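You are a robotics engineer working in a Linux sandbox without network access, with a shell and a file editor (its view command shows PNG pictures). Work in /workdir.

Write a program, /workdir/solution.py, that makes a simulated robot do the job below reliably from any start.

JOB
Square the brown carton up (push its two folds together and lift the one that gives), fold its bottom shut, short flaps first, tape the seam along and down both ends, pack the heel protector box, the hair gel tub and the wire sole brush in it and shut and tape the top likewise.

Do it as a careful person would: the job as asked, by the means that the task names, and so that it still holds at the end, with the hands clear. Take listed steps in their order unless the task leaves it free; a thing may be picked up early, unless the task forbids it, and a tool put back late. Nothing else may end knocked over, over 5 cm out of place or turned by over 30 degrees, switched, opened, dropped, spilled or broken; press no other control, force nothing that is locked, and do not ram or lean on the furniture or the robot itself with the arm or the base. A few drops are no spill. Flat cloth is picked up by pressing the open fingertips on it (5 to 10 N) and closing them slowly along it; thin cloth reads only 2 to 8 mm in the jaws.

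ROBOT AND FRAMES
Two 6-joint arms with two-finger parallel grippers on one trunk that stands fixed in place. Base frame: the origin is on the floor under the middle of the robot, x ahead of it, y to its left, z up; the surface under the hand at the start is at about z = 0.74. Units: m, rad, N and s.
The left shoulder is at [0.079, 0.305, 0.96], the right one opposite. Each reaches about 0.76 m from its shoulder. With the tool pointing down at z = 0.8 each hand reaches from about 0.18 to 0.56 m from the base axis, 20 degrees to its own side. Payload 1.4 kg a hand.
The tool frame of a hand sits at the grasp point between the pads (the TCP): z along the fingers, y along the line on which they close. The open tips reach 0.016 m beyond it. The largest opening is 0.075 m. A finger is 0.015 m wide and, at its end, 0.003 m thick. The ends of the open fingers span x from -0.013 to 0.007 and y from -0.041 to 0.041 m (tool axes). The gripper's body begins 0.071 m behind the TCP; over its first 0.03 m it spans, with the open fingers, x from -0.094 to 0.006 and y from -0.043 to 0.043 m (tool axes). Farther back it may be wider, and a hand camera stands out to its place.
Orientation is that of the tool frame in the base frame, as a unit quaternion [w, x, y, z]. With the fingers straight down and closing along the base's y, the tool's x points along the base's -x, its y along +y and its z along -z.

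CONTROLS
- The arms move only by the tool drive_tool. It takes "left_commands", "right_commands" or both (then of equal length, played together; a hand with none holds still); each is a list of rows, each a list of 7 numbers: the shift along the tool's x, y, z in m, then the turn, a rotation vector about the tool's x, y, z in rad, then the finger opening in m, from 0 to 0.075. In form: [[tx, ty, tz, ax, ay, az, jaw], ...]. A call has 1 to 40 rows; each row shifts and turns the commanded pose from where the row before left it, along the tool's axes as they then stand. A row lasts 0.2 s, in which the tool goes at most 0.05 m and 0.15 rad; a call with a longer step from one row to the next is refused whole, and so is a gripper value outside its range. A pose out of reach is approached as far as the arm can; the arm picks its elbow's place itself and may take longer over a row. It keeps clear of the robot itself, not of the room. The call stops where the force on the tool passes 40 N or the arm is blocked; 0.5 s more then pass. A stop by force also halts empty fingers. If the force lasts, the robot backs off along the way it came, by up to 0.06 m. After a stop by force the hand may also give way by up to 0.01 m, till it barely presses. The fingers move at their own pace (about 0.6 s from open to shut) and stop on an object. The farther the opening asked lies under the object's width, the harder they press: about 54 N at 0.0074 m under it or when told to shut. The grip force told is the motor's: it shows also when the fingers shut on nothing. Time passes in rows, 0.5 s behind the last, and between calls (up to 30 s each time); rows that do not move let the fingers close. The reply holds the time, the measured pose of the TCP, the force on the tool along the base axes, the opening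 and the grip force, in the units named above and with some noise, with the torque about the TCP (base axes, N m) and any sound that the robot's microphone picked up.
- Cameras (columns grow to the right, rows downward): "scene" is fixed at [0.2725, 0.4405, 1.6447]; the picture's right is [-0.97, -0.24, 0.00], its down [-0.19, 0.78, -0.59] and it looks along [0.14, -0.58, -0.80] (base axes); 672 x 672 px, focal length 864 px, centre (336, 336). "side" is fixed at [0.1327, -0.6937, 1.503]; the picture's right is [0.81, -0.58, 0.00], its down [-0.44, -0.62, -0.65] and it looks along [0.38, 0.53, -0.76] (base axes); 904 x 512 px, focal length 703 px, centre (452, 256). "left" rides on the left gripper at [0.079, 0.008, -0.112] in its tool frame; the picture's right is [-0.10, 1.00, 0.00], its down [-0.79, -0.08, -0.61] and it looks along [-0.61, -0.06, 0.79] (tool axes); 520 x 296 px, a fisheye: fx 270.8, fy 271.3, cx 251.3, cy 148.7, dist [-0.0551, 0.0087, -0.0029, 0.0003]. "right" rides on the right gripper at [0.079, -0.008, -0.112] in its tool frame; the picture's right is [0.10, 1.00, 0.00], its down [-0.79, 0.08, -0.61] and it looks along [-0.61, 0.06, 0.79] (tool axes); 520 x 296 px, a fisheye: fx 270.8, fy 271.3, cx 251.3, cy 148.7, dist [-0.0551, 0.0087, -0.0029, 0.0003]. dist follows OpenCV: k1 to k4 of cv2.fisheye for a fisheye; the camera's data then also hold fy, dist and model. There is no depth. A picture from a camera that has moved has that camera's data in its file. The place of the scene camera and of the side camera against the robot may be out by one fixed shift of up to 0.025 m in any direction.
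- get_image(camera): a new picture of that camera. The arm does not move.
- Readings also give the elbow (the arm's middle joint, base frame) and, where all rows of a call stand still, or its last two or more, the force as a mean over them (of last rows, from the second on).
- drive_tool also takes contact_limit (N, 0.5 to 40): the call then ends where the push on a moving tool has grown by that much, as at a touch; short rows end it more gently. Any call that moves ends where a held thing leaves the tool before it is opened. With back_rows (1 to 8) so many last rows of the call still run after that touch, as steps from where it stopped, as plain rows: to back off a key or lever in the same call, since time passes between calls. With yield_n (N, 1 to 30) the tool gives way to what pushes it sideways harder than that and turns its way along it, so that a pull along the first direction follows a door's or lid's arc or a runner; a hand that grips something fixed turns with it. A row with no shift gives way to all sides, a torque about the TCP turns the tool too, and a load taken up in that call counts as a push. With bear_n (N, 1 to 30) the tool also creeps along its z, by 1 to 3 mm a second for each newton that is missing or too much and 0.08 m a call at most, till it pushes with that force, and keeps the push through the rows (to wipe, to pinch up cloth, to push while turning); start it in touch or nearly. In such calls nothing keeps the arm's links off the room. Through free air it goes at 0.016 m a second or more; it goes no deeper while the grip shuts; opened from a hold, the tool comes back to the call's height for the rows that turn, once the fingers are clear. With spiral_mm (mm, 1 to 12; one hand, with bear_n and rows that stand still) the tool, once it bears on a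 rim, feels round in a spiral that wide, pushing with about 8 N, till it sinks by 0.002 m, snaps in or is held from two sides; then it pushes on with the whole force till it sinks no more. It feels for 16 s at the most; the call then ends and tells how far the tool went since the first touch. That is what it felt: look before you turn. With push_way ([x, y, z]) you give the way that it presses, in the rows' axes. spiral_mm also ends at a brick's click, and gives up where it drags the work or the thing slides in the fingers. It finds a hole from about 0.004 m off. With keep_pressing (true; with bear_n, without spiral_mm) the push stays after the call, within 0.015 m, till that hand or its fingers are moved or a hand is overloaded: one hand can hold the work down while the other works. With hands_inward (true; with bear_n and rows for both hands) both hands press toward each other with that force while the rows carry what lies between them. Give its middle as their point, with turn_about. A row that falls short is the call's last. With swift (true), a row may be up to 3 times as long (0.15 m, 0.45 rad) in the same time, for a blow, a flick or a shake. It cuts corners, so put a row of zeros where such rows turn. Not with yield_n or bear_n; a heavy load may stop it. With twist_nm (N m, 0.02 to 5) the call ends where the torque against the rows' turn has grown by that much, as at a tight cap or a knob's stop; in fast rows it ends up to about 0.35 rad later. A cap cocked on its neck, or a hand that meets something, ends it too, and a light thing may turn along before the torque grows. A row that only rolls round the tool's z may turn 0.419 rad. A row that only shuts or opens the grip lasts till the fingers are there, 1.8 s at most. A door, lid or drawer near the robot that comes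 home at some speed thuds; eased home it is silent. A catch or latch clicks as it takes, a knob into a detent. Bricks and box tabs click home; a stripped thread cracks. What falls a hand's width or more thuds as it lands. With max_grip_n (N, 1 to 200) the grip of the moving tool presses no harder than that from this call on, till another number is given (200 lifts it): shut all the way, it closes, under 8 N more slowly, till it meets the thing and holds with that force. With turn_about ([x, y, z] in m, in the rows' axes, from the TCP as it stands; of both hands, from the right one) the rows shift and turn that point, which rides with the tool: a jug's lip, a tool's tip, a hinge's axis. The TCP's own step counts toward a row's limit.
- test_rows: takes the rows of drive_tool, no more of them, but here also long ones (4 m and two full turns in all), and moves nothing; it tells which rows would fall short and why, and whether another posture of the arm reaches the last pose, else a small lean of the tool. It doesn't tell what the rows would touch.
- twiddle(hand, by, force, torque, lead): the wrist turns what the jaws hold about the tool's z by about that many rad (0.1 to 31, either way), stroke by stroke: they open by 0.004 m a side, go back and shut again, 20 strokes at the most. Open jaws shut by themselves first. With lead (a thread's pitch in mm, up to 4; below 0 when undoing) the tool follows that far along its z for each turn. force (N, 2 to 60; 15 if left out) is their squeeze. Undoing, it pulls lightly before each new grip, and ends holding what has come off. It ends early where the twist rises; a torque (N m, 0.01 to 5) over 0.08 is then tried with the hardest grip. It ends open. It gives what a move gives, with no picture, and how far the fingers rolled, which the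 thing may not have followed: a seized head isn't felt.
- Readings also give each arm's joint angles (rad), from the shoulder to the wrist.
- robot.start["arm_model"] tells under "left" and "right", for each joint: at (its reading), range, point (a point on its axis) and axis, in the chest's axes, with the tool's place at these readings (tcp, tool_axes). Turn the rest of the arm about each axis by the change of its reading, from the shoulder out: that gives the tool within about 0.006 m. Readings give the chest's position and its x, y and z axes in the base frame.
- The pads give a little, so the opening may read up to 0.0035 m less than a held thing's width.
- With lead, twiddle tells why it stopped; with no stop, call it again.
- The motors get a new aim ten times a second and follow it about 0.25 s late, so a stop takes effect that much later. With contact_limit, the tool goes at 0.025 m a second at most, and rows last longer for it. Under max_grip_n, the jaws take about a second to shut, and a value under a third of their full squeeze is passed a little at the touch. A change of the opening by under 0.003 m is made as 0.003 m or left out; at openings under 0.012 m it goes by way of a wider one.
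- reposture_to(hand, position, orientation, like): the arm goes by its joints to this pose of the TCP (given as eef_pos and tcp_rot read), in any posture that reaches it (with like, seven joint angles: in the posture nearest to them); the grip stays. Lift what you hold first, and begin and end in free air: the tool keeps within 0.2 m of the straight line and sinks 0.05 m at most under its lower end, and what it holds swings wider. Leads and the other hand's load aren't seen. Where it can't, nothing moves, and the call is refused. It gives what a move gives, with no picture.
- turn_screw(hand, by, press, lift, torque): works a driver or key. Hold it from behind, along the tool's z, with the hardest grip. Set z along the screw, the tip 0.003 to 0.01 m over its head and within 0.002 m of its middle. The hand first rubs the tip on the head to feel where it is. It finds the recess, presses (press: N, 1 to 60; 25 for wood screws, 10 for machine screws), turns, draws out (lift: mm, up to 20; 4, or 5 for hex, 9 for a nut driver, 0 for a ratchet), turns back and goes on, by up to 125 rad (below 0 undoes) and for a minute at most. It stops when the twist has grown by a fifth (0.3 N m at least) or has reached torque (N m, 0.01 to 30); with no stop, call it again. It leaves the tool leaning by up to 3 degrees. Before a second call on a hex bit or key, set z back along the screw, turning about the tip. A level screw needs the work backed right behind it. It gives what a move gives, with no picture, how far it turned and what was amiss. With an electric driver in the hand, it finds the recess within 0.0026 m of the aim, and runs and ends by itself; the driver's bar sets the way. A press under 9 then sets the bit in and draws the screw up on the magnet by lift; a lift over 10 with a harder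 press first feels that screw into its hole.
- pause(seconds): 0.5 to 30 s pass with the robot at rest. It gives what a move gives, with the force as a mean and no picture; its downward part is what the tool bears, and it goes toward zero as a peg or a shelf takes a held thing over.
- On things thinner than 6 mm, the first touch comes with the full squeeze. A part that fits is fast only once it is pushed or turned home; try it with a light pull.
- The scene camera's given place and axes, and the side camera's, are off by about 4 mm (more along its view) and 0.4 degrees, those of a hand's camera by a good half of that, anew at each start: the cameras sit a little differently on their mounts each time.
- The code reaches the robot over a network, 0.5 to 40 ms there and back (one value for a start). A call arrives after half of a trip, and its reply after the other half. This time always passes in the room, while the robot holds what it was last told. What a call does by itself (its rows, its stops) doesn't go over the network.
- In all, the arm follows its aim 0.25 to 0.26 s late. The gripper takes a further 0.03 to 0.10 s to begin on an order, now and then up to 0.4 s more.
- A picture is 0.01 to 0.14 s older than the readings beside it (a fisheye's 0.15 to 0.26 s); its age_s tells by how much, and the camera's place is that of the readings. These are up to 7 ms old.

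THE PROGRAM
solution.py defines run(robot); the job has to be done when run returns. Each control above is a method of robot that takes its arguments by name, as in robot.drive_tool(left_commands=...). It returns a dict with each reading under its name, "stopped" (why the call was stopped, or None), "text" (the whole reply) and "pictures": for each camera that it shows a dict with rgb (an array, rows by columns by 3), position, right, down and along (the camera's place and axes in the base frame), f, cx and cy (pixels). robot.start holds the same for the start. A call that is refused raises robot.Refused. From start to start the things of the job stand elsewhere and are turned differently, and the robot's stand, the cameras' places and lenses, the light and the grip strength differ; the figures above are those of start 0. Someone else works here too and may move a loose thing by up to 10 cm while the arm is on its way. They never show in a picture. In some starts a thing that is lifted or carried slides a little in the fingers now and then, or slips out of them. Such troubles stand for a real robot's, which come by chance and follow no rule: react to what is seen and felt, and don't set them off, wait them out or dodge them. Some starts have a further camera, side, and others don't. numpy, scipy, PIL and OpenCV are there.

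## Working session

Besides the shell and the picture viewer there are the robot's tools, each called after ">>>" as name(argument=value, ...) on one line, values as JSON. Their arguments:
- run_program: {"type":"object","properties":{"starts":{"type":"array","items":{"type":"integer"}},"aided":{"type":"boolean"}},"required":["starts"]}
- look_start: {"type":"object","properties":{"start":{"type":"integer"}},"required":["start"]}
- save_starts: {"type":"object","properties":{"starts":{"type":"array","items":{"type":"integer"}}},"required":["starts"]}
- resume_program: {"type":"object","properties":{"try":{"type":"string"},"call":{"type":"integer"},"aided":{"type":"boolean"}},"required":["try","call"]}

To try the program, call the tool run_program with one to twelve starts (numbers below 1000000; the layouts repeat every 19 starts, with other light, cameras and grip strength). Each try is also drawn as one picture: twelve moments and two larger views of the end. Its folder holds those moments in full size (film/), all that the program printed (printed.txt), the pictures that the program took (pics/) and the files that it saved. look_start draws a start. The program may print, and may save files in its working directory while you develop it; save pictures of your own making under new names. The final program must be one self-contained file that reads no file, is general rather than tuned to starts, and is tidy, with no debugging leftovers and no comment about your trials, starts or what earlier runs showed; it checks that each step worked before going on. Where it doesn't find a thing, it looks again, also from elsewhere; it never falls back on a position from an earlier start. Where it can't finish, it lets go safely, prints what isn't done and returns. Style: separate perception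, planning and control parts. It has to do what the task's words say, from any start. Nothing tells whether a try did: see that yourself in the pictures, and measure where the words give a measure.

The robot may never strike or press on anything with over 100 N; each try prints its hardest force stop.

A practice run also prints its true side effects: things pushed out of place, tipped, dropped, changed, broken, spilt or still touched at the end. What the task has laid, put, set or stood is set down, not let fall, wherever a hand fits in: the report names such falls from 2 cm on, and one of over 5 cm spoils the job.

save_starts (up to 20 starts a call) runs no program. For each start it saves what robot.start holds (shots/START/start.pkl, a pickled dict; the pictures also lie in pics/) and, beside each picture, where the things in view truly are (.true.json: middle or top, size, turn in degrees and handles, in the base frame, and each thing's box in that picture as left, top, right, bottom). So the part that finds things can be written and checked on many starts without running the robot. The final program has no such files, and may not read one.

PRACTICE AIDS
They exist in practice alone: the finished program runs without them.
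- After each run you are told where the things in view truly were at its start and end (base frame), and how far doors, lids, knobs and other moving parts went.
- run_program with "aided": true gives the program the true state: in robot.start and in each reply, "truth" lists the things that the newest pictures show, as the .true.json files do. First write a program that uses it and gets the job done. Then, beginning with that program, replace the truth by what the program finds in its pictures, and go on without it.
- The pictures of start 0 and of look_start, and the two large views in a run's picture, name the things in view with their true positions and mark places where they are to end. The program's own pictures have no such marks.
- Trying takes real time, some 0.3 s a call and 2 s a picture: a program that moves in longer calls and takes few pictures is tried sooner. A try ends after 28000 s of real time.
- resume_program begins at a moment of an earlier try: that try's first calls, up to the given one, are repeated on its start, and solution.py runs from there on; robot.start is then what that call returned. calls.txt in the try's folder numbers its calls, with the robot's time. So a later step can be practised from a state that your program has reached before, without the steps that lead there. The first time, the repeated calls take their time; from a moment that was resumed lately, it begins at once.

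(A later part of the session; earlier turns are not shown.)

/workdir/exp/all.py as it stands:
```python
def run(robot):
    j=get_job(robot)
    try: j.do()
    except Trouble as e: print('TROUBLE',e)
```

>>> run_program(starts=[2,4,12], aided=true)

```text
start 2: the program ran to its end; ended at 125 s after 130 calls; force stops 0; side effects: none; picture: runs/089_start2/film.png
truly, at the start (base frame, m): brown carton middle [0.501, -0.06, 0.742], turned -72.0 degrees; heel protector box middle [0.501, 0.189, 0.764], turned -93.0 degrees; brown carton inside top [0.461, -0.073, 0.808], turned -72.0 degrees; hair gel tub middle [0.582, 0.246, 0.766], turned -96.0 degrees; wire sole brush middle [0.656, 0.198, 0.761], turned -99.0 degrees; brown carton left bottom flap middle [0.417, -0.051, 0.748], turned to 0.0 degrees (shut 90.0, open 0.0); brown carton front bottom flap middle [0.424, -0.086, 0.742], turned to 0.0 degrees (shut 90.0, open 0.0); brown carton back bottom flap middle [0.464, -0.209, 0.75], turned to 0.0 degrees (shut 90.0, open 0.0); brown carton left wall middle [0.491, -0.027, 0.748], turned to 2.0 degrees (shut 90.0, open 0.0); brown carton right bottom flap middle [0.479, -0.241, 0.744], turned to -0.0 degrees (shut 90.0, open 0.0); brown carton back wall middle [0.542, -0.184, 0.75], turned to 178.0 degrees (shut 90.0, open 0.0); goods board middle [0.575, 0.207, 0.744], turned -96.0 degrees; brown carton left top flap middle [0.564, -0.003, 0.748], turned to 0.0 degrees (shut 90.0, open 0.0); brown carton right wall middle [0.553, -0.217, 0.744], turned to 2.0 degrees (shut 90.0, open 0.0); brown carton front top flap middle [0.579, -0.035, 0.742], turned to 0.0 degrees (shut 90.0, open 0.0); brown carton back top flap middle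 [0.619, -0.159, 0.75], turned to 0.0 degrees (shut 90.0, open 0.0)
truly, at the end (base frame, m): brown carton middle [0.476, -0.204, 0.742], turned -96.0 degrees; heel protector box middle [0.501, 0.189, 0.764], turned -93.0 degrees; hair gel tub middle [0.582, 0.246, 0.766], turned -96.0 degrees; wire sole brush middle [0.656, 0.198, 0.761], turned -99.0 degrees; brown carton back bottom flap middle [0.392, -0.235, 0.869], turned to 0.2 degrees (shut 90.0, open 0.0); brown carton back wall middle [0.472, -0.244, 0.869], turned to 107.7 degrees (shut 90.0, open 0.0); brown carton right bottom flap middle [0.387, -0.317, 0.805], turned to -0.1 degrees (shut 90.0, open 0.0); brown carton left bottom flap middle [0.408, -0.115, 0.806], turned to 0.4 degrees (shut 90.0, open 0.0); brown carton right wall middle [0.464, -0.325, 0.805], turned to 72.3 degrees (shut 90.0, open 0.0); brown carton back top flap middle [0.553, -0.252, 0.869], turned to 0.0 degrees (shut 90.0, open 0.0); brown carton front bottom flap middle [0.396, -0.196, 0.742], turned to 0.3 degrees (shut 90.0, open 0.0); brown carton left wall middle [0.485, -0.123, 0.806], turned to 72.3 degrees (shut 90.0, open 0.0); brown carton right top flap middle [0.541, -0.333, 0.805], turned to -0.0 degrees (shut 90.0, open 0.0); brown carton left top flap middle [0.562, -0.131, 0.806], turned to 0.0 degrees (shut 90.0, open 0.0); brown carton front top flap middle [0.557, -0.213, 0.742], turned to 0.2 degrees (shut 90.0, open 0.0); goods board middle [0.575, 0.207, 0.744], turned -96.0 degrees
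truly, parts that move: brown carton left bottom flap turns from 90 (shut) to 0 (open) degrees: 0 at the start, 0 to 0.5 on the way, 0.4 at the end; brown carton front bottom flap turns from 90 (shut) to 0 (open) degrees: 0 at the start, 0 to 0.3 on the way, 0.3 at the end; brown carton back bottom flap turns from 90 (shut) to 0 (open) degrees: 0 at the start, 0 to 4.8 on the way, 0.2 at the end; brown carton left wall turns from 90 (shut) to 0 (open) degrees: 2 at the start, 2 to 135 on the way, 72.3 at the end; brown carton right bottom flap turns from 90 (shut) to 0 (open) degrees: -0 at the start, -0.1 to 0.1 on the way, -0.1 at the end; brown carton back wall turns from 90 (shut) to 0 (open) degrees: 178 at the start, 45 to 178 on the way, 107.7 at the end; brown carton left top flap turns from 90 (shut) to 0 (open) degrees: 0 at the start, 0 to 0 on the way, 0 at the end; brown carton right wall turns from 90 (shut) to 0 (open) degrees: 2 at the start, 2 to 135 on the way, 72.3 at the end
gun (0.37, 0.058, 0.0612)
took gun 0.0218 (-61 27 11)
set gun (9 20 0) -2 tilt 0
<t36.9 c52> slid (446 -191) -101 for (435 -195) -99 (0 0) (0 0)
<t64.4 c73> wider -0.018
[squared] c(436 -214 809) yaw-99 z(-99 16 0) sk6 +(0 1 0 0)
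<t101.9 c111> carry right c(440 -210 854) yaw-56 z(0 0 100) sk6 +(-0 1 0 0) -(-0 0 0 0) (0.22, 0.0196, 0.0234)
[free] c(474 -224 806) yaw-96 z(99 -10 0) sk-18 +(0 0 0 0)
<t125.1 c130> TROUBLE the right hand cannot get there

start 4: the program ran to its end; ended at 154 s after 159 calls; force stops 0; side effects: carton right bottom is still touched; picture: runs/089_start4/film.png
truly, at the start (base frame, m): brown carton middle [0.368, -0.26, 0.742], turned 12.0 degrees; heel protector box middle [0.325, 0.152, 0.764], turned -167.0 degrees; brown carton inside top [0.377, -0.301, 0.808], turned 12.0 degrees; hair gel tub middle [0.402, 0.089, 0.766], turned -170.0 degrees; wire sole brush middle [0.377, 0.004, 0.761], turned -173.0 degrees; brown carton left bottom flap middle [0.35, -0.343, 0.748], turned to 0.0 degrees (shut 90.0, open 0.0); goods board middle [0.362, 0.085, 0.744], turned -170.0 degrees; brown carton left wall middle [0.334, -0.267, 0.748], turned to 2.0 degrees (shut 90.0, open 0.0); brown carton front bottom flap middle [0.385, -0.339, 0.742], turned to 0.0 degrees (shut 90.0, open 0.0); brown carton left top flap middle [0.318, -0.191, 0.748], turned to 0.0 degrees (shut 90.0, open 0.0); brown carton front top flap middle [0.351, -0.18, 0.742], turned to 0.0 degrees (shut 90.0, open 0.0); brown carton back bottom flap middle [0.512, -0.312, 0.75], turned to 0.0 degrees (shut 90.0, open 0.0); brown carton back wall middle [0.495, -0.233, 0.75], turned to 178.0 degrees (shut 90.0, open 0.0); brown carton back top flap middle [0.478, -0.153, 0.75], turned to 0.0 degrees (shut 90.0, open 0.0); brown carton right bottom flap middle [0.546, -0.301, 0.744], turned to -0.0 degrees (shut 90.0, open 0.0); brown carton right top flap middle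 [0.513, -0.15, 0.744], turned to -0.0 degrees (shut 90.0, open 0.0)
truly, at the end (base frame, m): brown carton middle [0.375, -0.254, 0.854], turned -46.0 degrees; heel protector box middle [0.325, 0.152, 0.764], turned -167.0 degrees; hair gel tub middle [0.402, 0.089, 0.766], turned -170.0 degrees; wire sole brush middle [0.377, 0.004, 0.761], turned -173.0 degrees; brown carton right bottom flap middle [0.487, -0.272, 0.924], turned to 39.7 degrees (shut 90.0, open 0.0); brown carton back bottom flap middle [0.485, -0.175, 0.935], turned to -3.9 degrees (shut 90.0, open 0.0); brown carton right wall middle [0.5, -0.289, 0.854], turned to 81.1 degrees (shut 90.0, open 0.0); brown carton back wall middle [0.483, -0.177, 0.854], turned to 98.9 degrees (shut 90.0, open 0.0); brown carton front bottom flap middle [0.375, -0.254, 0.935], turned to 0.1 degrees (shut 90.0, open 0.0); brown carton right top flap middle [0.5, -0.289, 0.777], turned to -0.0 degrees (shut 90.0, open 0.0); brown carton back top flap middle [0.483, -0.177, 0.773], turned to 1.2 degrees (shut 90.0, open 0.0); brown carton left bottom flap middle [0.358, -0.142, 0.931], turned to 0.0 degrees (shut 90.0, open 0.0); brown carton left wall middle [0.358, -0.142, 0.854], turned to 81.1 degrees (shut 90.0, open 0.0); brown carton front top flap middle [0.375, -0.254, 0.773], turned to 1.0 degrees (shut 90.0, open 0.0); brown carton left top flap middle [0.359, -0.142, 0.777], turned to 0.3 degrees (shut 90.0, open 0.0); carton leaflet middle [0.768, -0.168, 0.873], turned -101.0 degrees
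truly, parts that move: brown carton left bottom flap turns from 90 (shut) to 0 (open) degrees: 0 at the start, 0 to 0 on the way, 0 at the end; brown carton left wall turns from 90 (shut) to 0 (open) degrees: 2 at the start, 2 to 135 on the way, 81.1 at the end; brown carton front bottom flap turns from 90 (shut) to 0 (open) degrees: 0 at the start, 0 to 0.1 on the way, 0.1 at the end; brown carton left top flap turns from 90 (shut) to 0 (open) degrees: 0 at the start, 0 to 0.5 on the way, 0.3 at the end; brown carton front top flap turns from 90 (shut) to 0 (open) degrees: 0 at the start, -0.1 to 2.7 on the way, 1 at the end; brown carton back bottom flap turns from 90 (shut) to 0 (open) degrees: 0 at the start, -12.6 to 2 on the way, -3.9 at the end; brown carton back wall turns from 90 (shut) to 0 (open) degrees: 178 at the start, 45 to 178 on the way, 98.9 at the end; brown carton back top flap turns from 90 (shut) to 0 (open) degrees: 0 at the start, 0 to 1.2 on the way, 1.2 at the end
gun (0.42, 0.0608, 0.0608)
took gun 0.0218 (-58 22 22)
set gun (4 4 0) 0 tilt 0
<t34.0 c52> slid (373 -212) -40 for (382 -207) -45 (-31 -3) (15 4)
slid (421 -195) -93 for (433 -195) -98 (-45 -0) (0 0)
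<t84.6 c91> wider -0.016
[squared] c(420 -217 809) yaw-93 z(-100 6 0) sk6 +(0 1 0 0)
<t122.5 c129> carry right c(440 -210 854) yaw-56 z(0 0 100) sk6 +(-0 1 0 0) -(-0 0 0 0) (0.22, 0.012, 0.012)
[free] c(443 -211 854) yaw-56  sk12 +(0 2 0 0)
<t144.9 c146> [braced] c(429 -216 854) yaw-46  sk9 +(40 -4 0 0)
TROUBLE the left hand cannot get there

start 12: the program ran to its end; ended at 187 s after 194 calls; force stops 0; side effects: none; picture: runs/089_start12/film.png
truly, at the start (base frame, m): brown carton middle [0.475, -0.248, 0.742], turned -103.0 degrees; heel protector box middle [0.478, 0.128, 0.764], turned 171.0 degrees; brown carton inside top [0.434, -0.239, 0.808], turned -103.0 degrees; hair gel tub middle [0.526, 0.041, 0.766], turned 168.0 degrees; wire sole brush middle [0.47, -0.028, 0.761], turned 165.0 degrees; brown carton front bottom flap middle [0.396, -0.23, 0.742], turned to 0.0 degrees (shut 90.0, open 0.0); brown carton left bottom flap middle [0.408, -0.196, 0.748], turned to 0.0 degrees (shut 90.0, open 0.0); brown carton back bottom flap middle [0.366, -0.356, 0.75], turned to 0.0 degrees (shut 90.0, open 0.0); brown carton right bottom flap middle [0.361, -0.391, 0.744], turned to -0.0 degrees (shut 90.0, open 0.0); brown carton left wall middle [0.483, -0.214, 0.748], turned to 2.0 degrees (shut 90.0, open 0.0); brown carton back wall middle [0.445, -0.375, 0.75], turned to 178.0 degrees (shut 90.0, open 0.0); brown carton right wall middle [0.437, -0.409, 0.744], turned to 2.0 degrees (shut 90.0, open 0.0); brown carton left top flap middle [0.558, -0.232, 0.748], turned to 0.0 degrees (shut 90.0, open 0.0); brown carton front top flap middle [0.554, -0.267, 0.742], turned to 0.0 degrees (shut 90.0, open 0.0); brown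 carton back top flap middle [0.524, -0.394, 0.75], turned to 0.0 degrees (shut 90.0, open 0.0); brown carton right top flap middle [0.512, -0.427, 0.744], turned to -0.0 degrees (shut 90.0, open 0.0)
truly, at the end (base frame, m): brown carton middle [0.384, -0.268, 0.854], turned -44.0 degrees; heel protector box middle [0.478, 0.128, 0.764], turned 171.0 degrees; hair gel tub middle [0.526, 0.041, 0.766], turned 168.0 degrees; wire sole brush middle [0.47, -0.028, 0.761], turned 165.0 degrees; brown carton left bottom flap middle [0.382, -0.176, 0.898], turned to 90.1 degrees (shut 90.0, open 0.0); brown carton left wall middle [0.359, -0.152, 0.854], turned to 87.0 degrees (shut 90.0, open 0.0); brown carton front bottom flap middle [0.384, -0.269, 0.935], turned to -1.2 degrees (shut 90.0, open 0.0); brown carton back bottom flap middle [0.482, -0.176, 0.935], turned to -2.0 degrees (shut 90.0, open 0.0); brown carton left top flap middle [0.359, -0.152, 0.777], turned to 0.0 degrees (shut 90.0, open 0.0); brown carton back wall middle [0.481, -0.177, 0.854], turned to 93.0 degrees (shut 90.0, open 0.0); brown carton front top flap middle [0.384, -0.269, 0.773], turned to -0.5 degrees (shut 90.0, open 0.0); brown carton right bottom flap middle [0.499, -0.286, 0.93], turned to 17.2 degrees (shut 90.0, open 0.0); brown carton back top flap middle [0.481, -0.177, 0.773], turned to 0.8 degrees (shut 90.0, open 0.0); brown carton right wall middle [0.506, -0.293, 0.854], turned to 87.0 degrees (shut 90.0, open 0.0); brown carton right top flap middle [0.506, -0.293, 0.777], turned to -0.1 degrees (shut 90.0, open 0.0); red tape gun middle [0.393, -0.654, 0.769], turned 22.0 degrees
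truly, parts that move: brown carton front bottom flap turns from 90 (shut) to 0 (open) degrees: 0 at the start, -10.5 to 0.1 on the way, -1.2 at the end; brown carton left bottom flap turns from 90 (shut) to 0 (open) degrees: 0 at the start, 0 to 165.4 on the way, 90.1 at the end; brown carton back bottom flap turns from 90 (shut) to 0 (open) degrees: 0 at the start, -14.1 to 5.6 on the way, -2 at the end; brown carton right bottom flap turns from 90 (shut) to 0 (open) degrees: -0 at the start, -3.2 to 41.7 on the way, 17.2 at the end; brown carton left wall turns from 90 (shut) to 0 (open) degrees: 2 at the start, 2 to 135 on the way, 87 at the end; brown carton back wall turns from 90 (shut) to 0 (open) degrees: 178 at the start, 45 to 178 on the way, 93 at the end; brown carton right wall turns from 90 (shut) to 0 (open) degrees: 2 at the start, 2 to 135 on the way, 87 at the end; brown carton left top flap turns from 90 (shut) to 0 (open) degrees: 0 at the start, 0 to 0 on the way, 0 at the end
gun (0.43, 0.0612, 0.0612)
took gun 0.0219 (-56 18 31)
set gun (3 1 0) -2 tilt 0
<t36.0 c52> slid (442 -227) -106 for (435 -225) -105 (-45 -0) (0 0)
<t63.6 c72> wider -0.025
[squared] c(447 -208 808) yaw-104 z(-97 25 0) sk8 +(0 0 0 0)
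<t103.1 c110> carry right c(440 -210 854) yaw-56 z(0 0 100) sk8 +(-0 0 0 0) -(-0 1 0 0) (0.2, 0.0281, 0.0311)
[free] c(430 -213 854) yaw-57  sk16 +(0 0 0 0)
<t126.2 c128> [braced] c(418 -216 854) yaw-48  sk8 +(38 -3 0 0)
[jam] c(420 -229 854) yaw-49  sk6 +(41 -2 73 -10)
  <left hand out of reach, approached as far as the arm can: row 3 (row 3: the arm would meet the other arm; short by 0.014 m and 0.035 rad)>  <row 1 (left hand): the arm was blocked (arm near the other arm)>[jam] c(425 -232 855) yaw-51 z(-1 1 100) sk4 +(41 -2 67 -3)
  <row 4 (left hand): the arm was blocked (arm near the other arm)>[jam] c(427 -229 856) yaw-52 z(-2 2 100) sk3 +(41 -2 75 -1)
[pinched 0.0246] c(418 -210 855) yaw-48 z(-1 1 100) sk2 +(11 -2 165 -1)
[creased] c(423 -210 854) yaw-53  sk3 +(17 -2 104 -1)
<t181.1 c187> TROUBLE the fingers missed a long flap
```

```bash
cd /workdir; wc -l src/*.py exp/all.py tools/*; ls runs | tail -15
```

```text
   170 src/a_geom.py
    62 src/b0_camera.py
   139 src/b1_things.py
   146 src/b8_space.py
   520 src/b9_plans.py
   214 src/c_control.py
   448 src/d_steps.py
   227 src/dbg.py
     4 exp/all.py
     4 tools/crop.py
    46 tools/dry.py
    26 tools/layouts.py
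     7 tools/lib.py
     5 tools/mk.sh
    20 tools/overview.py
    18 tools/sheet.py
    15 tools/state.py
  2071 total
079_start0
080_start0
081_start0
082_start0
083_start0
084_start0
085_start0
086_start0
087_start0
088_start12
088_start2
088_start4
089_start12
089_start2
089_start4
```

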